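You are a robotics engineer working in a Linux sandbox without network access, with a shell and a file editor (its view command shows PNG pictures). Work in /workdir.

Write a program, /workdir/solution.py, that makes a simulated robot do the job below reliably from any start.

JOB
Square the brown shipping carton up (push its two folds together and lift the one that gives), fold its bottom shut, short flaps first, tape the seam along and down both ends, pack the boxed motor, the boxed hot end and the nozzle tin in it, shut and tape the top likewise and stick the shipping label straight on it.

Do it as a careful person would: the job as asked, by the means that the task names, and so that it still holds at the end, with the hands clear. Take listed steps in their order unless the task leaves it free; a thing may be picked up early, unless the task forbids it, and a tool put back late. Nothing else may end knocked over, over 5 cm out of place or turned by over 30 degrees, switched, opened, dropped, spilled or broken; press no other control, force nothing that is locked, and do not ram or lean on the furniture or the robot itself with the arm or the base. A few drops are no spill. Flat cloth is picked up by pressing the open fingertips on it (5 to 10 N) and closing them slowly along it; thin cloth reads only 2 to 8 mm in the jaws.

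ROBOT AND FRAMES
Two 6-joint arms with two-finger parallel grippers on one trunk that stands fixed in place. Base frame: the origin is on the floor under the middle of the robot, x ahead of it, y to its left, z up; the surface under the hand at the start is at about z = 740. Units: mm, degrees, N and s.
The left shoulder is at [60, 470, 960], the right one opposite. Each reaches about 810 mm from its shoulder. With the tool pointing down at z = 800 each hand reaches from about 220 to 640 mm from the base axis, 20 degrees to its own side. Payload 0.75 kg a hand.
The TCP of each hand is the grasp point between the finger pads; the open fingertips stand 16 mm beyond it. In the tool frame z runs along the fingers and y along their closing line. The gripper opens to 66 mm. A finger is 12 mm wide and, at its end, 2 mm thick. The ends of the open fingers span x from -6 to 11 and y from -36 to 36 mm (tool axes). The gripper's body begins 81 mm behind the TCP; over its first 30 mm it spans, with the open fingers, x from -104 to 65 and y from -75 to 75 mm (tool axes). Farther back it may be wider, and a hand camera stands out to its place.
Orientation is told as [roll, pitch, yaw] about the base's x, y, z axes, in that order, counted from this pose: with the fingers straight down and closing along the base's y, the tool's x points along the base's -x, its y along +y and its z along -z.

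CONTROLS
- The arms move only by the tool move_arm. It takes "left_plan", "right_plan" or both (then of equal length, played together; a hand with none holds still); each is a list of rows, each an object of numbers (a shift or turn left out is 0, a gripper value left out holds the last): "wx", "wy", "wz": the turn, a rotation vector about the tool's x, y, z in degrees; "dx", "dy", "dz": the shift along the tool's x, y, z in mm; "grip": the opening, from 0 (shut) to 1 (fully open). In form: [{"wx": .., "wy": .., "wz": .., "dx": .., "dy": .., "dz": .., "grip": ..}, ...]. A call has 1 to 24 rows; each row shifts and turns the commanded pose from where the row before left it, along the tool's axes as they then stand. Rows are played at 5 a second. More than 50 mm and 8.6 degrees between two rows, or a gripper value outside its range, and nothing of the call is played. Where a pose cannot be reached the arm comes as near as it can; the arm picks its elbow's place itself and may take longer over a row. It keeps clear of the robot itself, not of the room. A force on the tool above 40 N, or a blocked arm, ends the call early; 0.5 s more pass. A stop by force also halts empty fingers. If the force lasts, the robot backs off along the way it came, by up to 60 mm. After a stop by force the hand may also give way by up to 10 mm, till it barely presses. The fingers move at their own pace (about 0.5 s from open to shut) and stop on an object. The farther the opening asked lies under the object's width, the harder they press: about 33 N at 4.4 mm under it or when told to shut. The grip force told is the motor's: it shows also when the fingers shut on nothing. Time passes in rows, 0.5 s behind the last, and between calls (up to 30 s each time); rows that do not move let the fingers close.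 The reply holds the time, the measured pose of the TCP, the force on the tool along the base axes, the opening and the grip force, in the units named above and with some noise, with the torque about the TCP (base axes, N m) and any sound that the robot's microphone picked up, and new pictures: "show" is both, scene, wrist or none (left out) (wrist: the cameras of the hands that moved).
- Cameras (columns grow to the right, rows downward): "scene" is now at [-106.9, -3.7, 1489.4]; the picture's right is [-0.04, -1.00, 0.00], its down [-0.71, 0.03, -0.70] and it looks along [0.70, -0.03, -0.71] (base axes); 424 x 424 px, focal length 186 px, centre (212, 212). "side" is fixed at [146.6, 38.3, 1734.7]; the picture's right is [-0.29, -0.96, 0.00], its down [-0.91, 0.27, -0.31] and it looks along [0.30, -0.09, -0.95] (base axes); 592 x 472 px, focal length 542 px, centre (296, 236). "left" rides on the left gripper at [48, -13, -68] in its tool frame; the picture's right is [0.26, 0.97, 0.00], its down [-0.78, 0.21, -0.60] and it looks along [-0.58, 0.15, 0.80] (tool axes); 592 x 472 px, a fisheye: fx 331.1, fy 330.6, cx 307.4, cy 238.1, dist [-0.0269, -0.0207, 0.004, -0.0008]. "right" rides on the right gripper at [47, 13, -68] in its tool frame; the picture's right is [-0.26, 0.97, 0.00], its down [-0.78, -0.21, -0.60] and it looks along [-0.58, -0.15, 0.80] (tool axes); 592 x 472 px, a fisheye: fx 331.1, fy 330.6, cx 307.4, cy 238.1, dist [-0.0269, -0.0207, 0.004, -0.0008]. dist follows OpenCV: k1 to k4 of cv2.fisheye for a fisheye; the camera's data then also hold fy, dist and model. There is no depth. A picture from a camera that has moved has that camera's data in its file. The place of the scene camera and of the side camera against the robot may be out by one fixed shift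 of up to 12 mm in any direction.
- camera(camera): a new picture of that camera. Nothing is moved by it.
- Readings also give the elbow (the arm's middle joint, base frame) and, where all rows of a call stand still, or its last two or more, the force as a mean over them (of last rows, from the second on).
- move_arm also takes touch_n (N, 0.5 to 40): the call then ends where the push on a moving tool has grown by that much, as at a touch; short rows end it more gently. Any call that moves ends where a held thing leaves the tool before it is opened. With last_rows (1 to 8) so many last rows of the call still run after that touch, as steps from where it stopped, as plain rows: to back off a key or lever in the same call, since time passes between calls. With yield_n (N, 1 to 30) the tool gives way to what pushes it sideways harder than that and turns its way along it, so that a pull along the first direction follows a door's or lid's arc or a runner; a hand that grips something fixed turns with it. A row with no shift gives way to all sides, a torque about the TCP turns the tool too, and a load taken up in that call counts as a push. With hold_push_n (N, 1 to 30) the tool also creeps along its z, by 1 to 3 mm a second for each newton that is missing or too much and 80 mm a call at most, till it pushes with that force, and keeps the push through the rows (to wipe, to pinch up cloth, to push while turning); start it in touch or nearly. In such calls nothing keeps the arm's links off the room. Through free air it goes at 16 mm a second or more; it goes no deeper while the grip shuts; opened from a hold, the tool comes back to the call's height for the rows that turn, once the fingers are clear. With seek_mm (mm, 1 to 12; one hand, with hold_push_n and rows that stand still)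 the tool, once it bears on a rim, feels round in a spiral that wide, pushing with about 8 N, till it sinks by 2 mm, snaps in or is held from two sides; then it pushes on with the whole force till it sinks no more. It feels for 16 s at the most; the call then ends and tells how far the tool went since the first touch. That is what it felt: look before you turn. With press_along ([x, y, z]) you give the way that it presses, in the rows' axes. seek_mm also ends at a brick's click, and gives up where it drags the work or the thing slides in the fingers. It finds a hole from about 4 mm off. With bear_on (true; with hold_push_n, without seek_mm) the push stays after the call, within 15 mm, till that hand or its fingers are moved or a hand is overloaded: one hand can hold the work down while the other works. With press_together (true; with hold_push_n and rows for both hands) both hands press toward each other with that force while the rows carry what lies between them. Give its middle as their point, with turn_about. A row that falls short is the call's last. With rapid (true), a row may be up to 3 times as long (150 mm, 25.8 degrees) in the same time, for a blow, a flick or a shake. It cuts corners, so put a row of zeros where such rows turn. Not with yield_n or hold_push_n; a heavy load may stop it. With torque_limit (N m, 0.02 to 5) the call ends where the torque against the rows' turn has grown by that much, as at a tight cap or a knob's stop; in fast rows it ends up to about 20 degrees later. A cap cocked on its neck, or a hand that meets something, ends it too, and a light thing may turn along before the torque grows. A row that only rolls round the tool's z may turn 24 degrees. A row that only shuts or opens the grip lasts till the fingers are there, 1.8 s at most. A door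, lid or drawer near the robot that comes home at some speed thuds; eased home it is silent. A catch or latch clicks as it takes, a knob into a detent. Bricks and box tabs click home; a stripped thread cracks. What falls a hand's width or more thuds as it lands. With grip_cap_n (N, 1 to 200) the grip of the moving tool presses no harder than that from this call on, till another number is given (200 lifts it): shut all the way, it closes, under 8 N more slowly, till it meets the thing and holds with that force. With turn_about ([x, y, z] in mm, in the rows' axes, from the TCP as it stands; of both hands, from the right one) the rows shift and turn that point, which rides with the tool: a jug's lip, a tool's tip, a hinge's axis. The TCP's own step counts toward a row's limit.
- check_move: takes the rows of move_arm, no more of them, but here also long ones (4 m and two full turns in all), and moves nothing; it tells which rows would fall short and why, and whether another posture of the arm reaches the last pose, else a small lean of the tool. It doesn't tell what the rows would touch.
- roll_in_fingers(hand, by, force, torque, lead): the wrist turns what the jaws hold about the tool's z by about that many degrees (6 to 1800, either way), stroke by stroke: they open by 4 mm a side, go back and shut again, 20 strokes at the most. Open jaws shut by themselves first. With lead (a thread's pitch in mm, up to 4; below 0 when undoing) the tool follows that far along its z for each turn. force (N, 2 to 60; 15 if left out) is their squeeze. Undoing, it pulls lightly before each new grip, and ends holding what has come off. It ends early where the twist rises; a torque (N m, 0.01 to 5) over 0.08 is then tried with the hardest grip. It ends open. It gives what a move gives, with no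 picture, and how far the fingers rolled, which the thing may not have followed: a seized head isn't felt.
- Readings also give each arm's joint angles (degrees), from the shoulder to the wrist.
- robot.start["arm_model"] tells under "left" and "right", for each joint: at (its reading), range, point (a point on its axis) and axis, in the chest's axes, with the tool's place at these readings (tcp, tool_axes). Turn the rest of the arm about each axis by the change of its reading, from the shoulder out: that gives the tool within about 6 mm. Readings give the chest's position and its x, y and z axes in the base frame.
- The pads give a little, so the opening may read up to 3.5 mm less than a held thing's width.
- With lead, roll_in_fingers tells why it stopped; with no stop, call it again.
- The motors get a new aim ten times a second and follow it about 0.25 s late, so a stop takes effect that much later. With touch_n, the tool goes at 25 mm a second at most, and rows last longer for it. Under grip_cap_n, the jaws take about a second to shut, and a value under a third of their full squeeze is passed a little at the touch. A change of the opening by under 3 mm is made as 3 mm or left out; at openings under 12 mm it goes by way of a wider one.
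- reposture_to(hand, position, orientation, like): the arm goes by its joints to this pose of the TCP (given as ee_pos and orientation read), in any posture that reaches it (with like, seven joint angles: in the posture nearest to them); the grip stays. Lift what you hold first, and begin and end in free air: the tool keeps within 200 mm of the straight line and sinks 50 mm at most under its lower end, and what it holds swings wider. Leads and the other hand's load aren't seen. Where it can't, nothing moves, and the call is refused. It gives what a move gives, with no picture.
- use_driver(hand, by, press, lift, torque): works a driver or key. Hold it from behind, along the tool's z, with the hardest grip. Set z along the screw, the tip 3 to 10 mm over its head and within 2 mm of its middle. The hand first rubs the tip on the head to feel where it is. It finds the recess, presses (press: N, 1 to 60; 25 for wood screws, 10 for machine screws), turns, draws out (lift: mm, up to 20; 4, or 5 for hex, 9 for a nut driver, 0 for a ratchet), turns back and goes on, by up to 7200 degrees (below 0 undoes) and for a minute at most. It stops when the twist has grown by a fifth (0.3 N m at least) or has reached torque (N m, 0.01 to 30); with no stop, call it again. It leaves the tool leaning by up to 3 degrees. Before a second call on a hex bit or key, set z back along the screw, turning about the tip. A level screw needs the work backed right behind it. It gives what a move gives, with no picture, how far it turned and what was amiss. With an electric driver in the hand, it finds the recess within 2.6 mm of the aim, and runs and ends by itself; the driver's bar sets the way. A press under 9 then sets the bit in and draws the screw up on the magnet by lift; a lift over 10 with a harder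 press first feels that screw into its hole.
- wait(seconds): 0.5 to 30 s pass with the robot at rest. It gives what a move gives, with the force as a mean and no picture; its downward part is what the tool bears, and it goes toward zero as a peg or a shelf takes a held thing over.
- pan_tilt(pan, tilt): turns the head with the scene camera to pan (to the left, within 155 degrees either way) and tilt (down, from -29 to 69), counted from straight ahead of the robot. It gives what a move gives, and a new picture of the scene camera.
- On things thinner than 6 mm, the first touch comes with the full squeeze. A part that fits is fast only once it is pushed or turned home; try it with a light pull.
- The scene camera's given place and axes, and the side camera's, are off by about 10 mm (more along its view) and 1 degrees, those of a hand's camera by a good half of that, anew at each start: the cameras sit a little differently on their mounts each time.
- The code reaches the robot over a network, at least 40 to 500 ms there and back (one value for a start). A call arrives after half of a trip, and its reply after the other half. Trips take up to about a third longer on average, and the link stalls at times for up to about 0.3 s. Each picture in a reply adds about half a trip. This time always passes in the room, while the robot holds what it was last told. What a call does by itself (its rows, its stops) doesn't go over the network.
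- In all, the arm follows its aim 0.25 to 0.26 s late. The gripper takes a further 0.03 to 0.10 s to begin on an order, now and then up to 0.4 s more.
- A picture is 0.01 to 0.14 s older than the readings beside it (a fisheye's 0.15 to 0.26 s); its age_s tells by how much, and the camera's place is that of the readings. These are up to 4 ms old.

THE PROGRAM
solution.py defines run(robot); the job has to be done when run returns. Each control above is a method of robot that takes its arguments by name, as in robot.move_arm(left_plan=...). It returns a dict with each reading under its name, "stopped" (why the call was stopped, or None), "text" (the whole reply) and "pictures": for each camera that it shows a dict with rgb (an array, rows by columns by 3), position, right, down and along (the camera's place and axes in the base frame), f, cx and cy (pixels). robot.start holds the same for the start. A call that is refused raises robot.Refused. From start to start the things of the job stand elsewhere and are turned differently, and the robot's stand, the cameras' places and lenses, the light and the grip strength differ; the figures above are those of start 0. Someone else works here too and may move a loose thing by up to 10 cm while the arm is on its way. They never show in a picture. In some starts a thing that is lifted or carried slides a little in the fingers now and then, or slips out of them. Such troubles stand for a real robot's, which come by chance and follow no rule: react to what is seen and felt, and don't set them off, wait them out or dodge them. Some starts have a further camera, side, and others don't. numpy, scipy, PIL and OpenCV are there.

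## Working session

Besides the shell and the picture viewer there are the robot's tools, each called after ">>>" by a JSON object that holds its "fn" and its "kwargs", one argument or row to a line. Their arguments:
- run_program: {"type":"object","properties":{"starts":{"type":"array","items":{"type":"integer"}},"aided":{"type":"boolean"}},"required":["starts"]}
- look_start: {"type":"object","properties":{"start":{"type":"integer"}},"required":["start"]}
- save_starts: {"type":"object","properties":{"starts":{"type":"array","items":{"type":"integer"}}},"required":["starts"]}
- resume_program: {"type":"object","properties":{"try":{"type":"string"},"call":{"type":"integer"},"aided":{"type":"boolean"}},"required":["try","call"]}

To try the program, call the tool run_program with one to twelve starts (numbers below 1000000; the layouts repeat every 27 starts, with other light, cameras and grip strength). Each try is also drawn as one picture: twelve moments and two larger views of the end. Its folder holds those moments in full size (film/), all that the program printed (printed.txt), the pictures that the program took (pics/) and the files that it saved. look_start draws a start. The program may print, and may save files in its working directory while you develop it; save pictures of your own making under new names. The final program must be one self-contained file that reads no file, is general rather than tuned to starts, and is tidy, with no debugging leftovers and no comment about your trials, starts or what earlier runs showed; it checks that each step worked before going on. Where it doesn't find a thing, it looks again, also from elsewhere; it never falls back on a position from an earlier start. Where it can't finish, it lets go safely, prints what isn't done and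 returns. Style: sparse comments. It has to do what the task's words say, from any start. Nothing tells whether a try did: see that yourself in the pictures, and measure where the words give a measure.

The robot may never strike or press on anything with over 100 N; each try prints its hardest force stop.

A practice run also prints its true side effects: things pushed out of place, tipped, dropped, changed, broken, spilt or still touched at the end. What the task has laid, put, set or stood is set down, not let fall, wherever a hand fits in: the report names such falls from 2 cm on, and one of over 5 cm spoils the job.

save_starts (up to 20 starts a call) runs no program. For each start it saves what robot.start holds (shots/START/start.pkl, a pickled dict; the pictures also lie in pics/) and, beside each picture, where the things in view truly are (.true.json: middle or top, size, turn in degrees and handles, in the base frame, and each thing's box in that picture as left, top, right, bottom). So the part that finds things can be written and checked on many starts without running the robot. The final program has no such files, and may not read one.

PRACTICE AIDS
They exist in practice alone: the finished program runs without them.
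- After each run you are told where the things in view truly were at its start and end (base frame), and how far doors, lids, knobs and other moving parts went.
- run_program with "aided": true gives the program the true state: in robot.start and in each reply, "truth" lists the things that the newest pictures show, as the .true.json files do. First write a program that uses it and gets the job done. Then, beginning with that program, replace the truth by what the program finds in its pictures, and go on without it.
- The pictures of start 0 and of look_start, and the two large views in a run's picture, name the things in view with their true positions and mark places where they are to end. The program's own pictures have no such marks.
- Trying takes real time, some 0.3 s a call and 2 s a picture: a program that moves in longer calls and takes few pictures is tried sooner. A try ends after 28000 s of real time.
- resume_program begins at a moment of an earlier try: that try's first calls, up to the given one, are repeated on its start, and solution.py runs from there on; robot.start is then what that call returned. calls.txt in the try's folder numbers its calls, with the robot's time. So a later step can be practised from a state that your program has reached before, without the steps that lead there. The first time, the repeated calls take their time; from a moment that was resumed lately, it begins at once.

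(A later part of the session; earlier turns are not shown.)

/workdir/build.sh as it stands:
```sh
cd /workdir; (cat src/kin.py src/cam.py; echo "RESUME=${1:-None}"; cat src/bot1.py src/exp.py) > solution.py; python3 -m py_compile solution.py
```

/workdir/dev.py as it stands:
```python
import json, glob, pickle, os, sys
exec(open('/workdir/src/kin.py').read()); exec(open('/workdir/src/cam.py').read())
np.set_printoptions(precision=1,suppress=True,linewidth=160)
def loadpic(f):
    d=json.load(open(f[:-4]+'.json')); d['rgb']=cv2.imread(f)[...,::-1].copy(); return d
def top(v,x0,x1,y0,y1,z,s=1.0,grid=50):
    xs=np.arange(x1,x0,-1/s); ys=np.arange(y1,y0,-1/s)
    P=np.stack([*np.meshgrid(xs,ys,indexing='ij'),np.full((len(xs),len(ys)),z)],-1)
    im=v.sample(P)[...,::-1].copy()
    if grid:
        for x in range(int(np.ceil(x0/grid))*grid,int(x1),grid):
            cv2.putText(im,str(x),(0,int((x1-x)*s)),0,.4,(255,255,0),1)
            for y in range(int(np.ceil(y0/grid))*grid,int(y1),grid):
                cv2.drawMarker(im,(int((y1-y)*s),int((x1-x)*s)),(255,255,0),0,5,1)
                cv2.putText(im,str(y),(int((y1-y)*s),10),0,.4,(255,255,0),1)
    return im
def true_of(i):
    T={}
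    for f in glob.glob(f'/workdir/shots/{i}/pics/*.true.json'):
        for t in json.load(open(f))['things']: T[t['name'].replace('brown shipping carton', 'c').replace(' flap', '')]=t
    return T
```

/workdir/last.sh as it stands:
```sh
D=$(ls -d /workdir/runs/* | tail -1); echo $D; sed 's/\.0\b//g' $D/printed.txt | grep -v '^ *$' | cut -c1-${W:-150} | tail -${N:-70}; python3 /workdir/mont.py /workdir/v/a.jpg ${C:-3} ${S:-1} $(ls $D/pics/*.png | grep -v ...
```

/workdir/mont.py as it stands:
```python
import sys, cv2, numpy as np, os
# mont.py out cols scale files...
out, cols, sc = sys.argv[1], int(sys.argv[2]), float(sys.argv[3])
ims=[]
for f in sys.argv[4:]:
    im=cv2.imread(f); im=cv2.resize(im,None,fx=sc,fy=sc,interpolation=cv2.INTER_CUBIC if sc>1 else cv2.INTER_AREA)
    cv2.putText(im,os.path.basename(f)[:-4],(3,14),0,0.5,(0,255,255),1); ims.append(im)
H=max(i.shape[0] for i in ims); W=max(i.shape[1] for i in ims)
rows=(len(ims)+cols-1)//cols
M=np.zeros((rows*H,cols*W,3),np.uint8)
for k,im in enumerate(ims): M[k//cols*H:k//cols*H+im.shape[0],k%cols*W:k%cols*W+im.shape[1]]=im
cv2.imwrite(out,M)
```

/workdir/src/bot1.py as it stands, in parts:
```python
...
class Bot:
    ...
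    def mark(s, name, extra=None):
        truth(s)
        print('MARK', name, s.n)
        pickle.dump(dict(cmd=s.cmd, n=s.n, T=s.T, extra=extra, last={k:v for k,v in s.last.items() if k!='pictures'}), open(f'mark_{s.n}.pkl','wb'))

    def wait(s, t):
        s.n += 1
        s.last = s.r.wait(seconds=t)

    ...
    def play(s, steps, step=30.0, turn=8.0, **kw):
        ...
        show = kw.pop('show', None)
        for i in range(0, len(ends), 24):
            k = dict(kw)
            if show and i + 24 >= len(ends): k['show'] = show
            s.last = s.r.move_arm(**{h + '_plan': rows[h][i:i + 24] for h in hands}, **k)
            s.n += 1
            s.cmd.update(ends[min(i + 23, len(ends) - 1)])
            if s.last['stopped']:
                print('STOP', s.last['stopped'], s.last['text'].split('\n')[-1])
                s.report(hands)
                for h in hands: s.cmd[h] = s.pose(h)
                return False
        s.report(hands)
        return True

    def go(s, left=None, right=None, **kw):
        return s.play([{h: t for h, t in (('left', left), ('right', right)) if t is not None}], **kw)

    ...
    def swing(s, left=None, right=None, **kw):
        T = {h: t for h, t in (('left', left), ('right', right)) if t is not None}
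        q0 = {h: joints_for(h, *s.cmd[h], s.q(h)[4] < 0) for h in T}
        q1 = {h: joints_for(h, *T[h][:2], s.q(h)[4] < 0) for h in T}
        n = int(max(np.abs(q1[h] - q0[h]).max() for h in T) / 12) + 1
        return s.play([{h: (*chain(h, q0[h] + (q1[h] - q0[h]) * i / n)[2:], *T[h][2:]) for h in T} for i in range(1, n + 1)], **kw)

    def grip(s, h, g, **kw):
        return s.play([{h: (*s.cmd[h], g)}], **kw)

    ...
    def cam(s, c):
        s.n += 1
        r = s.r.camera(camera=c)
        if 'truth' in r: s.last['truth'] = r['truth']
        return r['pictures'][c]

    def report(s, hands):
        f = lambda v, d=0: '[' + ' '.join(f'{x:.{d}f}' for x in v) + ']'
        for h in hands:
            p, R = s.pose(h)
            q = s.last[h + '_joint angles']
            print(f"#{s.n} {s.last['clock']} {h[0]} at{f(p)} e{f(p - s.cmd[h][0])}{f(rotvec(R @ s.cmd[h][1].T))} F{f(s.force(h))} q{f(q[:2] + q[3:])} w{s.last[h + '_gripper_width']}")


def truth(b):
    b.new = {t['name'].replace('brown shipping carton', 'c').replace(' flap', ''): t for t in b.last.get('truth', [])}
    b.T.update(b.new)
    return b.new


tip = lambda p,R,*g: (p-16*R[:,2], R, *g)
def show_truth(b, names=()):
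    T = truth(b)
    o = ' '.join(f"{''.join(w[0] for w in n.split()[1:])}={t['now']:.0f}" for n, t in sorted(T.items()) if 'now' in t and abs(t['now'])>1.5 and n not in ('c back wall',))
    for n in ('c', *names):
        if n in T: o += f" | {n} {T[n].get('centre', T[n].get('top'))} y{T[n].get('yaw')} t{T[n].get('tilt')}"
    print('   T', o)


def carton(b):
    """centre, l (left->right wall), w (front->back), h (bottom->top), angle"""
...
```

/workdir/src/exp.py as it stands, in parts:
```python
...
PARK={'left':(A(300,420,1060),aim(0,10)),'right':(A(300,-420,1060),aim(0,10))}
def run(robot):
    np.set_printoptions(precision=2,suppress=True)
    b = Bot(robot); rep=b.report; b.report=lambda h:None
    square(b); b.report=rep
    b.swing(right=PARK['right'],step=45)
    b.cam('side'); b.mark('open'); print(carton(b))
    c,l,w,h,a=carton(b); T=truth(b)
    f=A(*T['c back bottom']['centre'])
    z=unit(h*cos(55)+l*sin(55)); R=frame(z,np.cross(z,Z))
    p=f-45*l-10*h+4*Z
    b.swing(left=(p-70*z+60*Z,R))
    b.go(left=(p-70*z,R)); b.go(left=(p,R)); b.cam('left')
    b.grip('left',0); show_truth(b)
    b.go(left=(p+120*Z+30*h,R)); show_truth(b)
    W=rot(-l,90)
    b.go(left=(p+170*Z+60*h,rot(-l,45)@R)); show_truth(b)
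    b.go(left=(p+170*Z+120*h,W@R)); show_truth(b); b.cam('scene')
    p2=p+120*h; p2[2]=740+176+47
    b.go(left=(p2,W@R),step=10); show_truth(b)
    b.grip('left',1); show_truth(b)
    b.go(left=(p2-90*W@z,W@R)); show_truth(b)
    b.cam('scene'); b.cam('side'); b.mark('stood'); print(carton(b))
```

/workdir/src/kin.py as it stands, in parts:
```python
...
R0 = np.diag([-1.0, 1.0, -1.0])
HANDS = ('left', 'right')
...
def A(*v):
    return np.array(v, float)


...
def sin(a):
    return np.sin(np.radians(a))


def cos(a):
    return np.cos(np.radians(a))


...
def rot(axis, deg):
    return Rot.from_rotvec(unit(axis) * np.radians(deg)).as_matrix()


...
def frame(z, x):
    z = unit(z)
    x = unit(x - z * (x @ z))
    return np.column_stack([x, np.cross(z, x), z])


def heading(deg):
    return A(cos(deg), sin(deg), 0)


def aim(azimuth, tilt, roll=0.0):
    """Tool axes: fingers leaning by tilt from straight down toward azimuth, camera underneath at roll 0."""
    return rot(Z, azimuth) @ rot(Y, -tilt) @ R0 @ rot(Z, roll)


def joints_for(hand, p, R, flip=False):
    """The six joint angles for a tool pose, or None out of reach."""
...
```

View /workdir/v/a.jpg

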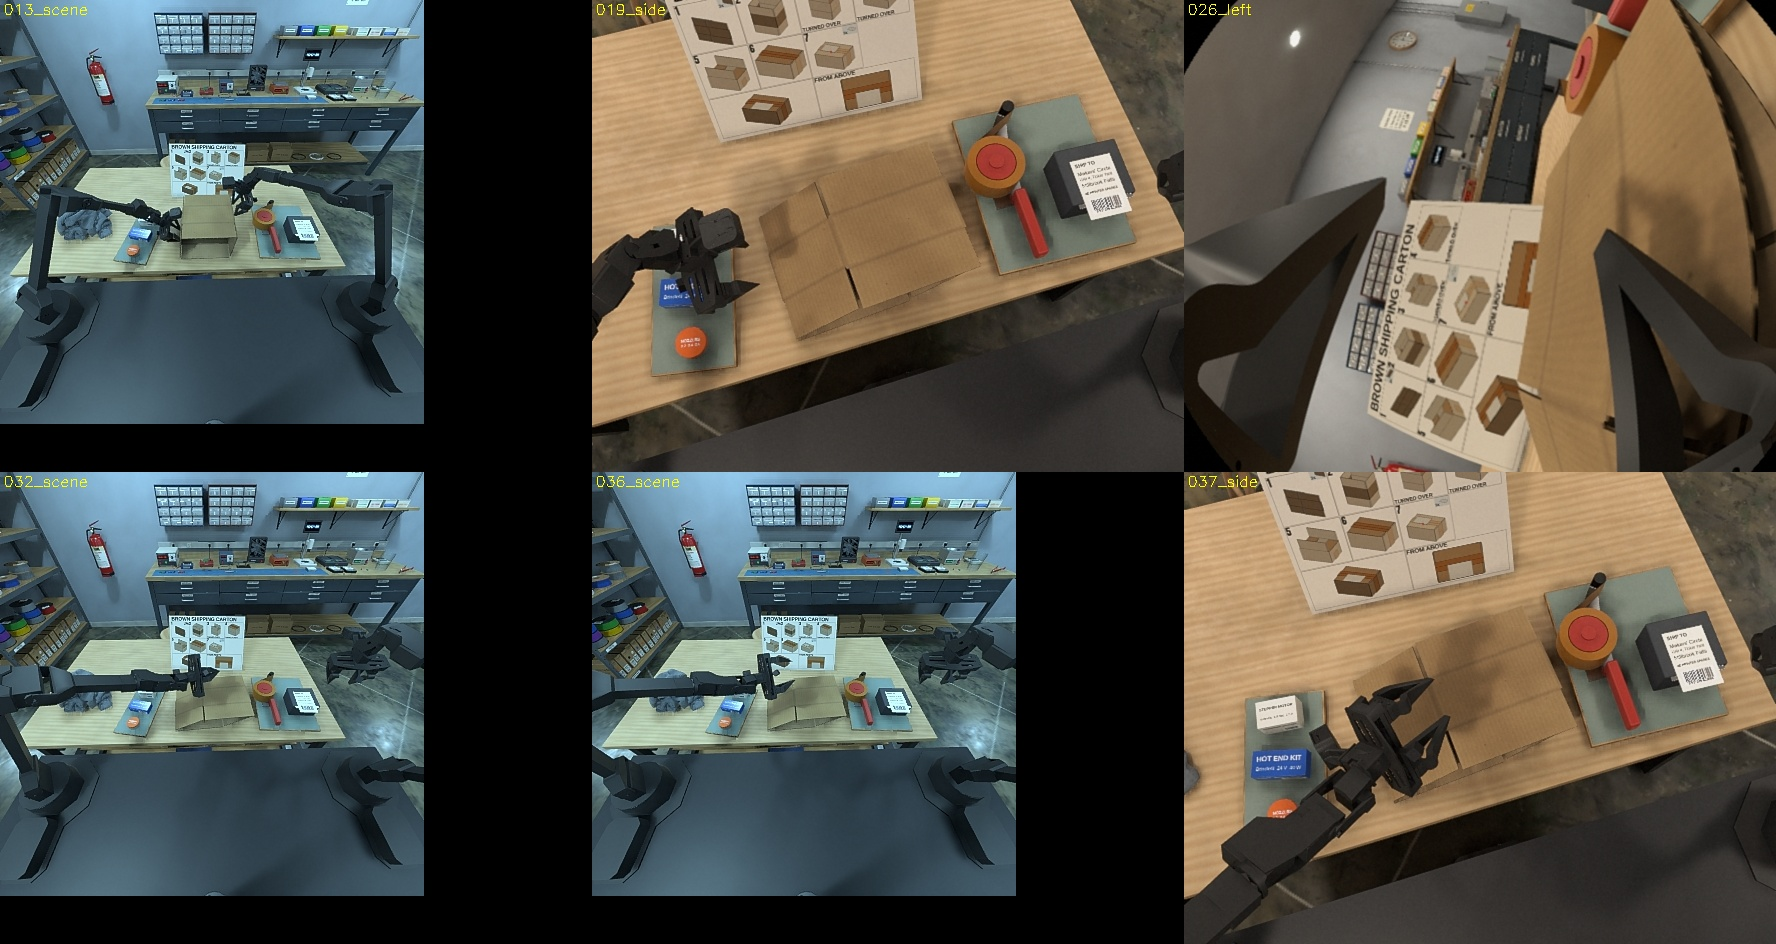

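```bash
cd /workdir
python3 -c "
exec(open('dev.py').read())
z=heading(7)
for h in HANDS:
 for x in (np.cross(z,Z),-np.cross(z,Z)):
  R=frame(z,x); print(h,x,[joints_for(h,p,rot(Y,a)@R) for p,a in ((A(260,10,884),0),(A(358,20,884),0),(A(380,20,990),45),(A(400,60,930),90))])
"
```

```text
left [ 0.1 -1.   0. ] [array([  89.8,   52.1,   83.2,  -85.2,   94.8, -134.5]), array([  78.1,   52.2,   83.1,  -93.5,   86.6, -134.7]), array([ 69.2,  32.5,  67.2, -46.3,  75.4, 172.4]), array([ 51.9,  44.1,  46.9,  -4.3,  94.4, 141.8])]
left [-0.1  1.  -0. ] [array([ 89.8,  52.1,  83.2, -85.2,  94.8,  45.5]), array([ 78.1,  52.2,  83.1, -93.5,  86.6,  45.3]), array([ 69.2,  32.5,  67.2, -46.3,  75.4,  -7.6]), array([ 51.9,  44.1,  46.9,  -4.3,  94.4, -38.2])]
right [ 0.1 -1.   0. ] [array([ 89.8,  48.4,  91.9, -95.6,  85.4,  50.5]), array([  77.9,   51. ,   85.7, -104.1,   77. ,   48.4]), array([ 68.9,  30.8,  70.2, -44.6,  60.4,  -7.6]), None]
right [-0.1  1.  -0. ] [array([  89.8,   48.4,   91.9,  -95.6,   85.4, -129.5]), array([  77.9,   51. ,   85.7, -104.1,   77. , -131.6]), array([ 68.9,  30.8,  70.2, -44.6,  60.4, 172.4]), None]
```

```bash
cd /workdir && python3 - <<'E'
s=open('/workdir/src/exp.py').read()
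s=s[:s.index("def run")]
s+='''def run(robot):
    np.set_printoptions(precision=2,suppress=True)
    b = Bot(robot); b.n=25; rep=b.report
    c,l,w,h,a=carton(b); T=truth(b)
    b.go(left=(b.cmd['left'][0]+120*Z,b.cmd['left'][1]),right=(b.cmd['right'][0]+120*Z,b.cmd['right'][1]))
    f=A(*T['c back bottom']['pivot'])
    R=frame(h,-l)
    p=f-20*l+2*Z
    b.swing(left=(p-110*h+130*Z,R),right=PARK['right'])
    b.go(left=(p-110*h,R)); b.go(left=(p+10*h,R),step=15); b.cam('left'); show_truth(b)
    b.grip('left',0); show_truth(b); b.cam('scene')
    b.go(left=(p+120*Z+30*h,R)); show_truth(b)
    W=rot(-l,90)
    b.go(left=(p+130*Z+30*h+50*Y,rot(-l,45)@R)); show_truth(b)
    p2=A(400,90,740+176+25)
    b.go(left=(p2,W@R)); show_truth(b); b.cam('scene'); b.mark('hang')
    b.go(left=(p2-28*Z,W@R),step=10); show_truth(b)
    b.grip('left',1); show_truth(b)
    b.go(left=(p2+70*Z+30*Y,rot(X,-25)@W@R)); show_truth(b)
    b.swing(left=PARK['left'])
    b.cam('scene'); b.cam('side'); b.mark('stood'); print(carton(b))
'''
open('/workdir/src/exp.py','w').write(s)
E
sh build.sh
```

```text
(no output)
```

>>> {"fn": "resume_program", "kwargs": {
  "try": "007_start0",
  "call": 25,
  "aided": true
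}}

```text
start 0: the program ran to its end; ended at 53 s after 18 calls; force stops 0; side effects: none; picture: runs/017_start0/film.png
truly, at the start (base frame, mm): brown shipping carton middle [442.0, 99.0, 742.0], turned -83.0 degrees; boxed motor middle [524.0, 314.0, 775.0], turned -95.0 degrees; brown shipping carton inside top [398.0, 94.0, 818.0], turned -83.0 degrees; boxed hot end middle [433.0, 330.0, 769.0], turned -104.0 degrees; nozzle tin middle [344.0, 342.0, 766.0], turned -100.0 degrees; shipping label middle [396.0, -428.0, 829.0], turned -93.0 degrees; brown shipping carton back bottom flap middle [373.0, -61.0, 751.0], turned to 0.0 degrees (shut 90.0, open 0.0); brown shipping carton back wall middle [461.0, -50.0, 751.0], turned to 178.0 degrees (shut 90.0, open 0.0); brown shipping carton front bottom flap middle [354.0, 88.0, 742.0], turned to 0.0 degrees (shut 90.0, open 0.0); brown shipping carton left bottom flap middle [354.0, 123.0, 748.0], turned to 0.0 degrees (shut 90.0, open 0.0); brown shipping carton back top flap middle [550.0, -38.0, 751.0], turned to 0.0 degrees (shut 90.0, open 0.0); red tape gun middle [466.0, -283.0, 783.0], turned -1.0 degrees; order board middle [435.0, 330.0, 747.0], turned -100.0 degrees; brown shipping carton left wall middle [438.0, 134.0, 748.0], turned to 2.0 degrees (shut 90.0, open 0.0); brown shipping carton front top flap middle [531.0, 110.0, 742.0], turned to 0.0 degrees (shut 90.0, open 0.0); brown shipping carton left top flap middle [522.0, 145.0, 748.0], turned to 0.0 degrees (shut 90.0, open 0.0)
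truly, at the end (base frame, mm): brown shipping carton middle [254.0, 96.0, 866.0], turned -84.0 degrees; boxed motor middle [524.0, 314.0, 775.0], turned -95.0 degrees; brown shipping carton inside top [331.0, 103.0, 911.0], turned -84.0 degrees; boxed hot end middle [433.0, 330.0, 769.0], turned -104.0 degrees; nozzle tin middle [344.0, 342.0, 766.0], turned -100.0 degrees; shipping label middle [396.0, -428.0, 829.0], turned -93.0 degrees; brown shipping carton left bottom flap middle [320.0, 193.0, 951.0], turned to 0.0 degrees (shut 90.0, open 0.0); label feeder middle [422.0, -429.0, 791.0], turned -93.0 degrees; brown shipping carton left wall middle [320.0, 194.0, 866.0], turned to 74.0 degrees (shut 90.0, open 0.0); brown shipping carton front bottom flap middle [255.0, 96.0, 955.0], turned to 0.8 degrees (shut 90.0, open 0.0); packing tool board middle [464.0, -364.0, 747.0], turned -93.0 degrees; order board middle [435.0, 330.0, 747.0], turned -100.0 degrees; red tape gun middle [466.0, -283.0, 783.0], turned -1.0 degrees; brown shipping carton left top flap middle [320.0, 194.0, 782.0], turned to -0.1 degrees (shut 90.0, open 0.0); brown shipping carton back bottom flap middle [406.0, 69.0, 955.0], turned to -1.3 degrees (shut 90.0, open 0.0); brown shipping carton right bottom flap middle [340.0, -29.0, 951.0], turned to -0.0 degrees (shut 90.0, open 0.0)
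truly, parts that move: brown shipping carton back bottom flap turns from 90 (shut) to 0 (open) degrees: 0 at the start, -1.3 to 0.4 on the way, -1.3 at the end; brown shipping carton back wall turns from 90 (shut) to 0 (open) degrees: 178 at the start, 47.2 to 178 on the way, 106 at the end; brown shipping carton front bottom flap turns from 90 (shut) to 0 (open) degrees: 0 at the start, 0 to 1.3 on the way, 0.8 at the end; brown shipping carton left bottom flap turns from 90 (shut) to 0 (open) degrees: 0 at the start, 0 to 0 on the way, 0 at the end; brown shipping carton back top flap turns from 90 (shut) to 0 (open) degrees: 0 at the start, 0 to 1 on the way, 1 at the end; brown shipping carton left wall turns from 90 (shut) to 0 (open) degrees: 2 at the start, 2 to 132.8 on the way, 74 at the end; brown shipping carton front top flap turns from 90 (shut) to 0 (open) degrees: 0 at the start, 0 to 0.9 on the way, 0.6 at the end; brown shipping carton left top flap turns from 90 (shut) to 0 (open) degrees: 0 at the start, -0.4 to 0 on the way, -0.1 at the end
#26 27.1 l at[407 192 988] e[-6 1 -2][-0 1 -0] F[0 0 -6] q[14 13 123 98 68 -134] w66.1
#26 27.1 r at[452 -156 987] e[-3 -2 -4][-0 1 0] F[-1 1 -5] q[16 28 99 87 77 -124] w66.1
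#28 35.4 l at[242 9 1023] e[-4 5 2][1 -1 -0] F[1 8 2] q[92 36 84 -86 98 29] w66.1
#28 35.4 r at[298 -422 1064] e[-2 -2 4][1 -1 0] F[5 2 3] q[13 -29 118 -2 81 13] w66.1
#29 37.0 l at[244 9 910] e[-2 5 19][0 -1 -0] F[-1 8 3] q[92 49 84 -85 97 43] w66.1
#30 39.2 l at[364 24 909] e[-2 6 18][1 -1 -0] F[-2 7 2] q[77 49 85 -95 87 43] w66.1
   T lw=71 rw=71 | c [425.0, 53.0, 742.0] y-83.0 t1
#32 40.5 l at[365 23 910] e[-1 5 19][1 -1 0] F[-2 7 2] q[77 49 84 -94 86 43] w2.6
   T lw=74 rw=74 | c [432.0, 53.0, 773.0] y-81.0 t4
#34 42.1 l at[382 21 1013] e[-3 1 2][2 -0 0] F[0 -2 -6] q[75 37 83 -94 84 28] w2.6
   T lw=74 rw=74 | c [446.0, 57.0, 873.0] y-81.0 t5
#35 43.9 l at[382 72 1025] e[-3 2 4][2 -0 -0] F[2 -2 -6] q[67 21 80 -46 72 -5] w2.6
   T lw=74 rw=74 | c [321.0, 93.0, 883.0] y-84.0 t46
#36 45.6 l at[397 95 960] e[-3 5 19][0 -1 -0] F[-9 9 -4] q[48 31 64 -1 84 -35] w2.6
   T lw=74 rw=74 | c [251.0, 98.0, 909.0] y-86.0 t91
MARK hang 37
#38 46.9 l at[399 92 936] e[-1 2 23][0 -1 -0] F[1 -1 3] q[48 32 67 -1 80 -35] w2.6
   T lw=74 rw=74 | c [252.0, 95.0, 885.0] y-86.0 t91
#39 48.0 l at[398 92 933] e[-2 2 20][0 -1 -0] F[-2 2 1] q[48 32 68 -1 80 -35] w65.5
   T lw=74 rw=74 | c [254.0, 96.0, 866.0] y-84.0 t90
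#40 49.4 l at[399 121 1024] e[-1 1 13][1 0 -0] F[9 -7 3] q[38 15 81 20 70 -50] w65.5
   T lw=74 rw=74 | c [254.0, 96.0, 866.0] y-84.0 t90
#41 52.3 l at[299 422 1078] e[-1 2 18][-1 -1 -1] F[6 -2 2] q[13 -29 115 -2 84 12] w65.5
MARK stood 43
(array([326.32,  82.87, 866.  ]), array([ 0.1, -1. ,  0. ]), array([ 1. ,  0.1, -0. ]), array([-0., -0., -1.]), 74.0)
```

```bash
cd /workdir && N=0 S=0.8 sh last.sh
```

```text
/workdir/runs/017_start0
```

View /workdir/v/a.jpg

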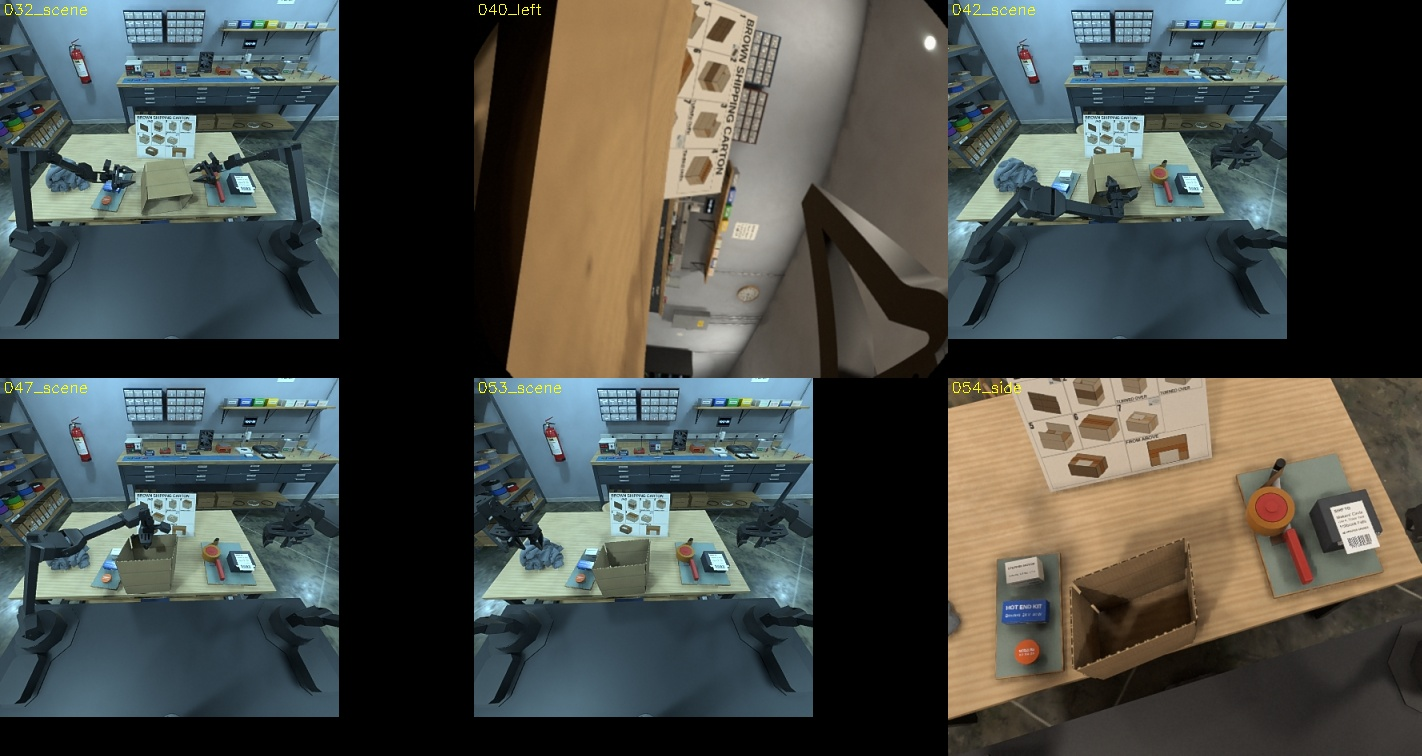

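```bash
cd /workdir && tail -8 runs/017_start0/calls.txt
python3 - <<'E'
s=open('/workdir/src/exp.py').read()
s=s[:s.index("def run")]
s+='''def sync(b,h):
    p,R=b.cmd[h]
    b.last=b.r.reposture_to(hand=h,position=list(map(float,p)),orientation=list(map(float,Rot.from_matrix(R@R0).as_euler('xyz',degrees=True)))); b.n+=1; b.report([h])
def run(robot):
    np.set_printoptions(precision=2,suppress=True)
    b = Bot(robot); rep=b.report
    b.cmd['left']=(b.cmd['left'][0]+20*Z,b.cmd['left'][1])
    for h in HANDS: sync(b,h)
    R=rot(Z,36)@b.cmd['left'][1]
    b.go(left=(A(452,58,945),R)); b.go(left=(A(452,58,908),R),step=10); show_truth(b)
    b.grip('left',1); 
    b.go(left=(A(445,66,1020),rot(heading(40),-30)@R)); show_truth(b)
    c,l,w,h,a=carton(b); c[2]=916; s=l*cos(a)+w*sin(a); ns=np.cross(s,Z); print(c,l,w)
    b.mark('stood')
    RL=aim(-50,45); RR=aim(60,45)
    def fp(hinge,inw,ang,r=55,off=8): 
        return hinge+r*(Z*cos(ang)+inw*sin(ang))+off*(Z*sin(ang)-inw*cos(ang))
    HL=c-108.5*l-3*Z; HR=c+108.5*l-3*Z
    b.swing(left=tip(fp(HL,ns,-10,140),RL,0),right=tip(fp(HR,-ns,-10,140),RR,0))
    b.report=lambda h:None
    for ang in (-20,10,40,70,90,100):
        b.go(left=tip(fp(HL,ns,ang),RL),right=tip(fp(HR,-ns,ang),RR),step=15); print(ang,end=''); show_truth(b)
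    rep(HANDS); b.cam('side')
    b.go(left=tip(fp(HL,ns,20,140),RL),right=tip(fp(HR,-ns,20,140),RR)); show_truth(b)
    b.wait(3); show_truth(b)
    b.cam('side');b.cam('left');b.mark('short')
'''
open('/workdir/src/exp.py','w').write(s)
E
sh build.sh "('017_start0',37)"
```

```text
36 45.6 s move_arm
37 45.7 s camera
38 46.9 s move_arm
39 48.0 s move_arm
40 49.4 s move_arm
41 52.3 s move_arm
42 52.4 s camera
43 52.5 s camera
```

>>> {"fn": "resume_program", "kwargs": {
  "try": "017_start0",
  "call": 37,
  "aided": true
}}

```text
start 0: the program ran to its end; ended at 69 s after 18 calls; force stops 3, the hardest at 40 N; side effects: carton back bottom is still touched; carton right bottom is still touched; picture: runs/018_start0/film.png
truly, at the start (base frame, mm): brown shipping carton middle [442.0, 99.0, 742.0], turned -83.0 degrees; boxed motor middle [524.0, 314.0, 775.0], turned -95.0 degrees; brown shipping carton inside top [398.0, 94.0, 818.0], turned -83.0 degrees; boxed hot end middle [433.0, 330.0, 769.0], turned -104.0 degrees; nozzle tin middle [344.0, 342.0, 766.0], turned -100.0 degrees; shipping label middle [396.0, -428.0, 829.0], turned -93.0 degrees; brown shipping carton back bottom flap middle [373.0, -61.0, 751.0], turned to 0.0 degrees (shut 90.0, open 0.0); brown shipping carton back wall middle [461.0, -50.0, 751.0], turned to 178.0 degrees (shut 90.0, open 0.0); brown shipping carton front bottom flap middle [354.0, 88.0, 742.0], turned to 0.0 degrees (shut 90.0, open 0.0); brown shipping carton left bottom flap middle [354.0, 123.0, 748.0], turned to 0.0 degrees (shut 90.0, open 0.0); brown shipping carton back top flap middle [550.0, -38.0, 751.0], turned to 0.0 degrees (shut 90.0, open 0.0); red tape gun middle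 [466.0, -283.0, 783.0], turned -1.0 degrees; order board middle [435.0, 330.0, 747.0], turned -100.0 degrees; brown shipping carton left wall middle [438.0, 134.0, 748.0], turned to 2.0 degrees (shut 90.0, open 0.0); brown shipping carton front top flap middle [531.0, 110.0, 742.0], turned to 0.0 degrees (shut 90.0, open 0.0); brown shipping carton left top flap middle [522.0, 145.0, 748.0], turned to 0.0 degrees (shut 90.0, open 0.0)
truly, at the end (base frame, mm): brown shipping carton middle [241.0, -5.0, 911.0], turned -49.0 degrees; boxed motor middle [524.0, 314.0, 775.0], turned -95.0 degrees; brown shipping carton inside top [297.0, 43.0, 961.0], turned -49.0 degrees; boxed hot end middle [433.0, 330.0, 769.0], turned -104.0 degrees; nozzle tin middle [344.0, 342.0, 766.0], turned -100.0 degrees; shipping label middle [396.0, -428.0, 829.0], turned -93.0 degrees; brown shipping carton back bottom flap middle [383.0, 38.0, 1010.0], turned to -1.6 degrees (shut 90.0, open 0.0); brown shipping carton right bottom flap middle [381.0, -68.0, 1000.0], turned to 5.3 degrees (shut 90.0, open 0.0); brown shipping carton left bottom flap middle [238.0, 99.0, 1002.0], turned to 0.1 degrees (shut 90.0, open 0.0); brown shipping carton back wall middle [387.0, 43.0, 921.0], turned to 113.2 degrees (shut 90.0, open 0.0); brown shipping carton right wall middle [387.0, -66.0, 915.0], turned to 66.8 degrees (shut 90.0, open 0.0); brown shipping carton front bottom flap middle [237.0, -10.0, 1000.0], turned to 0.8 degrees (shut 90.0, open 0.0); brown shipping carton left wall middle [242.0, 104.0, 918.0], turned to 66.8 degrees (shut 90.0, open 0.0); brown shipping carton back top flap middle [392.0, 49.0, 833.0], turned to -1.1 degrees (shut 90.0, open 0.0); brown shipping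 carton right top flap middle [391.0, -61.0, 830.0], turned to 0.4 degrees (shut 90.0, open 0.0); brown shipping carton front top flap middle [246.0, 0.0, 823.0], turned to -0.2 degrees (shut 90.0, open 0.0)
truly, parts that move: brown shipping carton back bottom flap turns from 90 (shut) to 0 (open) degrees: 0 at the start, -1.7 to 4.5 on the way, -1.6 at the end; brown shipping carton back wall turns from 90 (shut) to 0 (open) degrees: 178 at the start, 90.9 to 178 on the way, 113.2 at the end; brown shipping carton front bottom flap turns from 90 (shut) to 0 (open) degrees: 0 at the start, 0 to 0.8 on the way, 0.8 at the end; brown shipping carton left bottom flap turns from 90 (shut) to 0 (open) degrees: 0 at the start, 0 to 0.1 on the way, 0.1 at the end; brown shipping carton back top flap turns from 90 (shut) to 0 (open) degrees: 0 at the start, -11.6 to 1.4 on the way, -1.1 at the end; brown shipping carton left wall turns from 90 (shut) to 0 (open) degrees: 2 at the start, 2 to 89.1 on the way, 66.8 at the end; brown shipping carton front top flap turns from 90 (shut) to 0 (open) degrees: 0 at the start, -0.2 to 0.6 on the way, -0.2 at the end; brown shipping carton left top flap turns from 90 (shut) to 0 (open) degrees: 0 at the start, -0.3 to 4.5 on the way, 1.1 at the end
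9][1 0 -0] F[-9 10 -4] q[48 33 63 -0 85 -35] w2.6
#39 47.3 r at[299 -421 1057] e[-1 -1 -3][0 1 0] F[-1 -1 1] q[13 -28 118 -2 81 13] w66.1
#40 48.9 l at[446 57 934] e[-6 -1 -10][1 1 -1] F[-12 11 -4] q[47 52 31 0 99 -1] w2.6
#41 50.2 l at[451 58 923] e[-1 0 15][-1 -0 -0] F[1 -1 24] q[46 49 39 0 91 -1] w2.6
   T lw=74 rw=74 | c [335.0, -25.0, 869.0] y-50.0 t91
#42 51.4 l at[452 57 920] e[0 -1 12][-1 -1 -0] F[3 -3 20] q[46 49 39 0 90 -1] w65.5
#43 52.7 l at[445 65 1000] e[-0 -1 -20][2 2 0] F[9 -10 1] q[46 22 75 2 56 -2] w65.5
   T lw=74 rw=74 | c [333.0, -25.0, 866.0] y-50.0 t90
[400.34   4.46 916.  ] [ 0.64 -0.77  0.  ] [ 0.77  0.64 -0.  ]
MARK stood 43
#44 56.3 l at[312 126 1049] e[2 0 -12][2 1 0] F[5 -7 1] q[56 -11 115 -8 34 10] w2.3
#44 56.3 r at[476 -122 1051] e[-1 -4 -10][-1 1 -0] F[-8 -5 -2] q[33 12 87 26 45 -39] w0.0
-20   T bt=-3 lt=4 lw=89 rw=89 | c [250.0, -15.0, 867.0] y-53.0 t87
10   T bb=4 bt=-11 lw=88 rw=88 | c [256.0, -23.0, 866.0] y-51.0 t90
40   T bb=4 bt=-12 lw=76 rw=76 | c [254.0, -24.0, 866.0] y-49.0 t90
STOP stopped in row 2 (left hand): the force on the tool passed its limit at 40 N (the readings are from after the stop); the commanded pose is now the measured one stopped in row 2 (left hand): the force on the tool passed its limit at 40 N (the readings are from after the stop); the commanded pose is now the measured one
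70   T bb=2 bt=-4 lw=63 rw=63 | c [251.0, -8.0, 866.0] y-48.0 t90
STOP stopped in row 5 (left hand): the force on the tool passed its limit at 40 N (the readings are from after the stop); the commanded pose is now the measured one stopped in row 5 (left hand): the force on the tool passed its limit at 40 N (the readings are from after the stop); the commanded pose is now the measured one
90   T bt=-2 lw=59 rw=59 | c [257.0, -6.0, 867.0] y-46.0 t90
STOP stopped in row 6 (left hand): the force on the tool passed its limit at 40 N (the readings are from after the stop); the commanded pose is now the measured one stopped in row 6 (left hand): the force on the tool passed its limit at 40 N (the readings are from after the stop); the commanded pose is now the measured one
100   T lw=58 rb=2 rw=58 | c [261.0, -7.0, 867.0] y-45.0 t90
#50 64.3 l at[364 55 997] e[0 0 0][0 0 0] F[-0 1 0] q[56 6 111 -29 12 36] w2.6
#50 64.3 r at[478 -76 948] e[0 0 0][0 0 0] F[0 0 1] q[40 21 95 30 21 -38] w0.0
   T bb=-2 lw=67 rb=5 rw=67 | c [241.0, -3.0, 909.0] y-49.0 t85
   T bb=-2 lw=67 rb=5 rw=67 | c [241.0, -5.0, 911.0] y-49.0 t86
MARK short 55
```

```bash
cd /workdir && N=0 P=3 sh last.sh
```

```text
/workdir/runs/018_start0
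```

View /workdir/v/a.jpg

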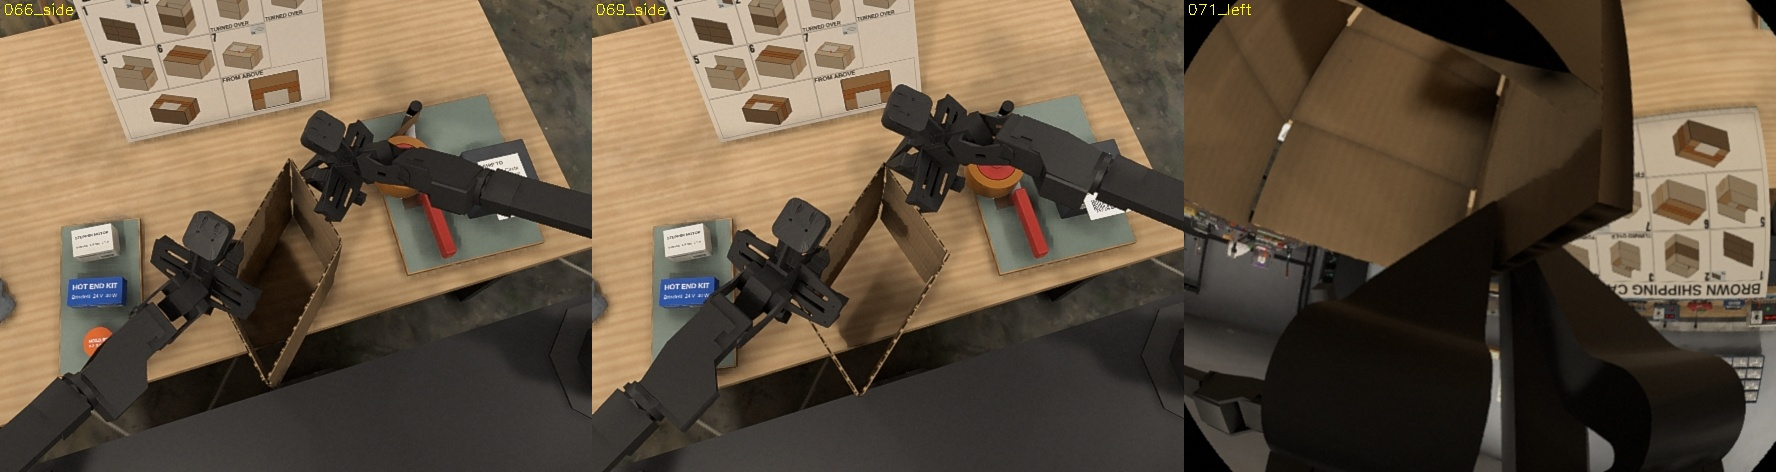

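```bash
cd /workdir && python3 - <<'E'
s=open('/workdir/src/exp.py').read()
i=s.index("    b.cmd['left']=(b.cmd['left'][0]+20*Z"); j=s.index("    c,l,w,h,a=carton(b); c[2]=916")
s=s[:i]+"    b.go(left=(b.cmd['left'][0]+50*Z,b.cmd['left'][1]))\n"+s[j:]
open('/workdir/src/exp.py','w').write(s)
s=open('/workdir/src/bot1.py').read()
s=s.replace("print('STOP', s.last['stopped'], s.last['text'].split('\\n')[-1])","print('STOP', s.last['stopped'][:90])")
open('/workdir/src/bot1.py','w').write(s)
E
sh build.sh "('018_start0',43)"
```

```text
(no output)
```

>>> {"fn": "resume_program", "kwargs": {
  "try": "018_start0",
  "call": 43,
  "aided": true
}}

```text
start 0: the program ran to its end; ended at 69 s after 13 calls; force stops 0; side effects: none; picture: runs/019_start0/film.png
truly, at the start (base frame, mm): brown shipping carton middle [442.0, 99.0, 742.0], turned -83.0 degrees; boxed motor middle [524.0, 314.0, 775.0], turned -95.0 degrees; brown shipping carton inside top [398.0, 94.0, 818.0], turned -83.0 degrees; boxed hot end middle [433.0, 330.0, 769.0], turned -104.0 degrees; nozzle tin middle [344.0, 342.0, 766.0], turned -100.0 degrees; shipping label middle [396.0, -428.0, 829.0], turned -93.0 degrees; brown shipping carton back bottom flap middle [373.0, -61.0, 751.0], turned to 0.0 degrees (shut 90.0, open 0.0); brown shipping carton back wall middle [461.0, -50.0, 751.0], turned to 178.0 degrees (shut 90.0, open 0.0); brown shipping carton front bottom flap middle [354.0, 88.0, 742.0], turned to 0.0 degrees (shut 90.0, open 0.0); brown shipping carton left bottom flap middle [354.0, 123.0, 748.0], turned to 0.0 degrees (shut 90.0, open 0.0); brown shipping carton back top flap middle [550.0, -38.0, 751.0], turned to 0.0 degrees (shut 90.0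, open 0.0); red tape gun middle [466.0, -283.0, 783.0], turned -1.0 degrees; order board middle [435.0, 330.0, 747.0], turned -100.0 degrees; brown shipping carton left wall middle [438.0, 134.0, 748.0], turned to 2.0 degrees (shut 90.0, open 0.0); brown shipping carton front top flap middle [531.0, 110.0, 742.0], turned to 0.0 degrees (shut 90.0, open 0.0); brown shipping carton left top flap middle [522.0, 145.0, 748.0], turned to 0.0 degrees (shut 90.0, open 0.0)
truly, at the end (base frame, mm): brown shipping carton middle [349.0, -67.0, 866.0], turned 14.0 degrees; boxed motor middle [524.0, 314.0, 775.0], turned -95.0 degrees; brown shipping carton inside top [330.0, 7.0, 911.0], turned 14.0 degrees; boxed hot end middle [433.0, 330.0, 769.0], turned -104.0 degrees; nozzle tin middle [344.0, 342.0, 766.0], turned -100.0 degrees; shipping label middle [396.0, -428.0, 829.0], turned -93.0 degrees; brown shipping carton back bottom flap middle [408.0, 74.0, 955.0], turned to -0.3 degrees (shut 90.0, open 0.0); brown shipping carton right bottom flap middle [486.0, 29.0, 951.0], turned to 1.2 degrees (shut 90.0, open 0.0); brown shipping carton front bottom flap middle [348.0, -67.0, 955.0], turned to 0.8 degrees (shut 90.0, open 0.0); brown shipping carton left bottom flap middle [270.0, -22.0, 951.0], turned to 1.1 degrees (shut 90.0, open 0.0); brown shipping carton back wall middle [408.0, 74.0, 866.0], turned to 127.5 degrees (shut 90.0, open 0.0); brown shipping carton right wall middle [487.0, 29.0, 866.0], turned to 52.5 degrees (shut 90.0, open 0.0); brown shipping carton left wall middle [270.0, -22.0, 866.0], turned to 52.5 degrees (shut 90.0, open 0.0); brown shipping carton back top flap middle [408.0, 74.0, 778.0], turned to 0.2 degrees (shut 90.0, open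 0.0); brown shipping carton right top flap middle [486.0, 29.0, 782.0], turned to 0.4 degrees (shut 90.0, open 0.0); brown shipping carton left top flap middle [269.0, -22.0, 782.0], turned to -0.3 degrees (shut 90.0, open 0.0)
truly, parts that move: brown shipping carton back bottom flap turns from 90 (shut) to 0 (open) degrees: 0 at the start, -1.6 to 0 on the way, -0.3 at the end; brown shipping carton back wall turns from 90 (shut) to 0 (open) degrees: 178 at the start, 106.1 to 178 on the way, 127.5 at the end; brown shipping carton front bottom flap turns from 90 (shut) to 0 (open) degrees: 0 at the start, 0 to 0.8 on the way, 0.8 at the end; brown shipping carton left bottom flap turns from 90 (shut) to 0 (open) degrees: 0 at the start, 0 to 2.4 on the way, 1.1 at the end; brown shipping carton back top flap turns from 90 (shut) to 0 (open) degrees: 0 at the start, 0 to 0.9 on the way, 0.2 at the end; brown shipping carton left wall turns from 90 (shut) to 0 (open) degrees: 2 at the start, 2 to 73.9 on the way, 52.5 at the end; brown shipping carton front top flap turns from 90 (shut) to 0 (open) degrees: 0 at the start, 0 to 0.6 on the way, 0.2 at the end; brown shipping carton left top flap turns from 90 (shut) to 0 (open) degrees: 0 at the start, -0.3 to 0 on the way, -0.3 at the end
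#44 53.7 l at[445 65 1046] e[-0 -1 -24][2 2 -0] F[1 -1 -5] q[46 22 67 2 64 -2] w65.5
[400.34   4.46 916.  ] [ 0.64 -0.77  0.  ] [ 0.77  0.64 -0.  ]
MARK stood 44
#45 57.3 l at[314 126 1050] e[3 -0 -10][2 1 0] F[5 -7 3] q[55 -11 115 -7 34 10] w0.0
#45 57.3 r at[474 -122 1050] e[-3 -4 -11][-1 1 -0] F[-7 -5 -2] q[33 12 87 27 44 -40] w0.0
-20   T lw=74 rw=74 | c [333.0, -25.0, 866.0] y-50.0 t90
10   T lb=2 lw=68 rb=4 rw=68 | c [323.0, -23.0, 866.0] y-45.0 t90
40   T lb=2 lw=42 rb=4 rw=42 | c [299.0, -19.0, 866.0] y-25.0 t90
70   T lw=27 rb=2 rw=27 | c [315.0, -11.0, 866.0] y-12.0 t90
90   T lw=26 rw=26 | c [318.0, -19.0, 866.0] y-4.0 t90
100   T lw=26 rw=26 | c [316.0, -21.0, 866.0] y-1.0 t90
#51 63.8 l at[346 50 917] e[-0 4 -6][1 0 0] F[-2 3 4] q[58 14 112 -31 12 36] w0.0
#51 63.8 r at[445 -42 920] e[3 -4 -3][-0 0 -0] F[2 0 5] q[44 24 95 32 20 -41] w0.0
   T lw=52 rw=52 | c [349.0, -67.0, 866.0] y14.0 t90
   T lw=52 rw=52 | c [349.0, -67.0, 866.0] y14.0 t90
MARK short 56
```

```bash
cd /workdir && N=0 P=3 sh last.sh
```

```text
/workdir/runs/019_start0
```

View /workdir/v/a.jpg

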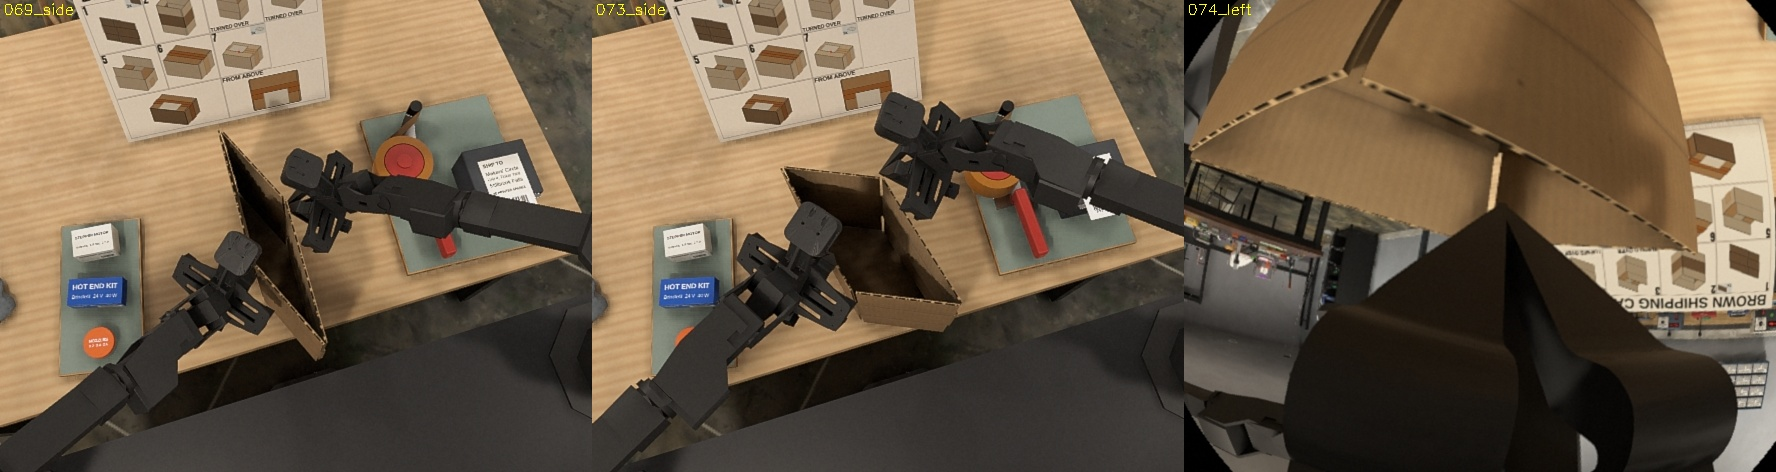

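```bash
cd /workdir && python3 - <<'E'
s=open('/workdir/src/exp.py').read()
s=s.replace("    b.go(left=(b.cmd['left'][0]+50*Z,b.cmd['left'][1]))\n","")
s=s.replace("RR=aim(60,45)","RR=aim(130,45); ns=l").replace("RL,0)","RL,1)").replace("RR,0)","RR,1)").replace("(-20,10,40,70,90,100)","(-20,0,15,30,50,70,90,100)").replace("    b.mark('stood')\n","")
open('/workdir/src/exp.py','w').write(s)
E
sh build.sh "('019_start0',44)"
```

```text
(no output)
```

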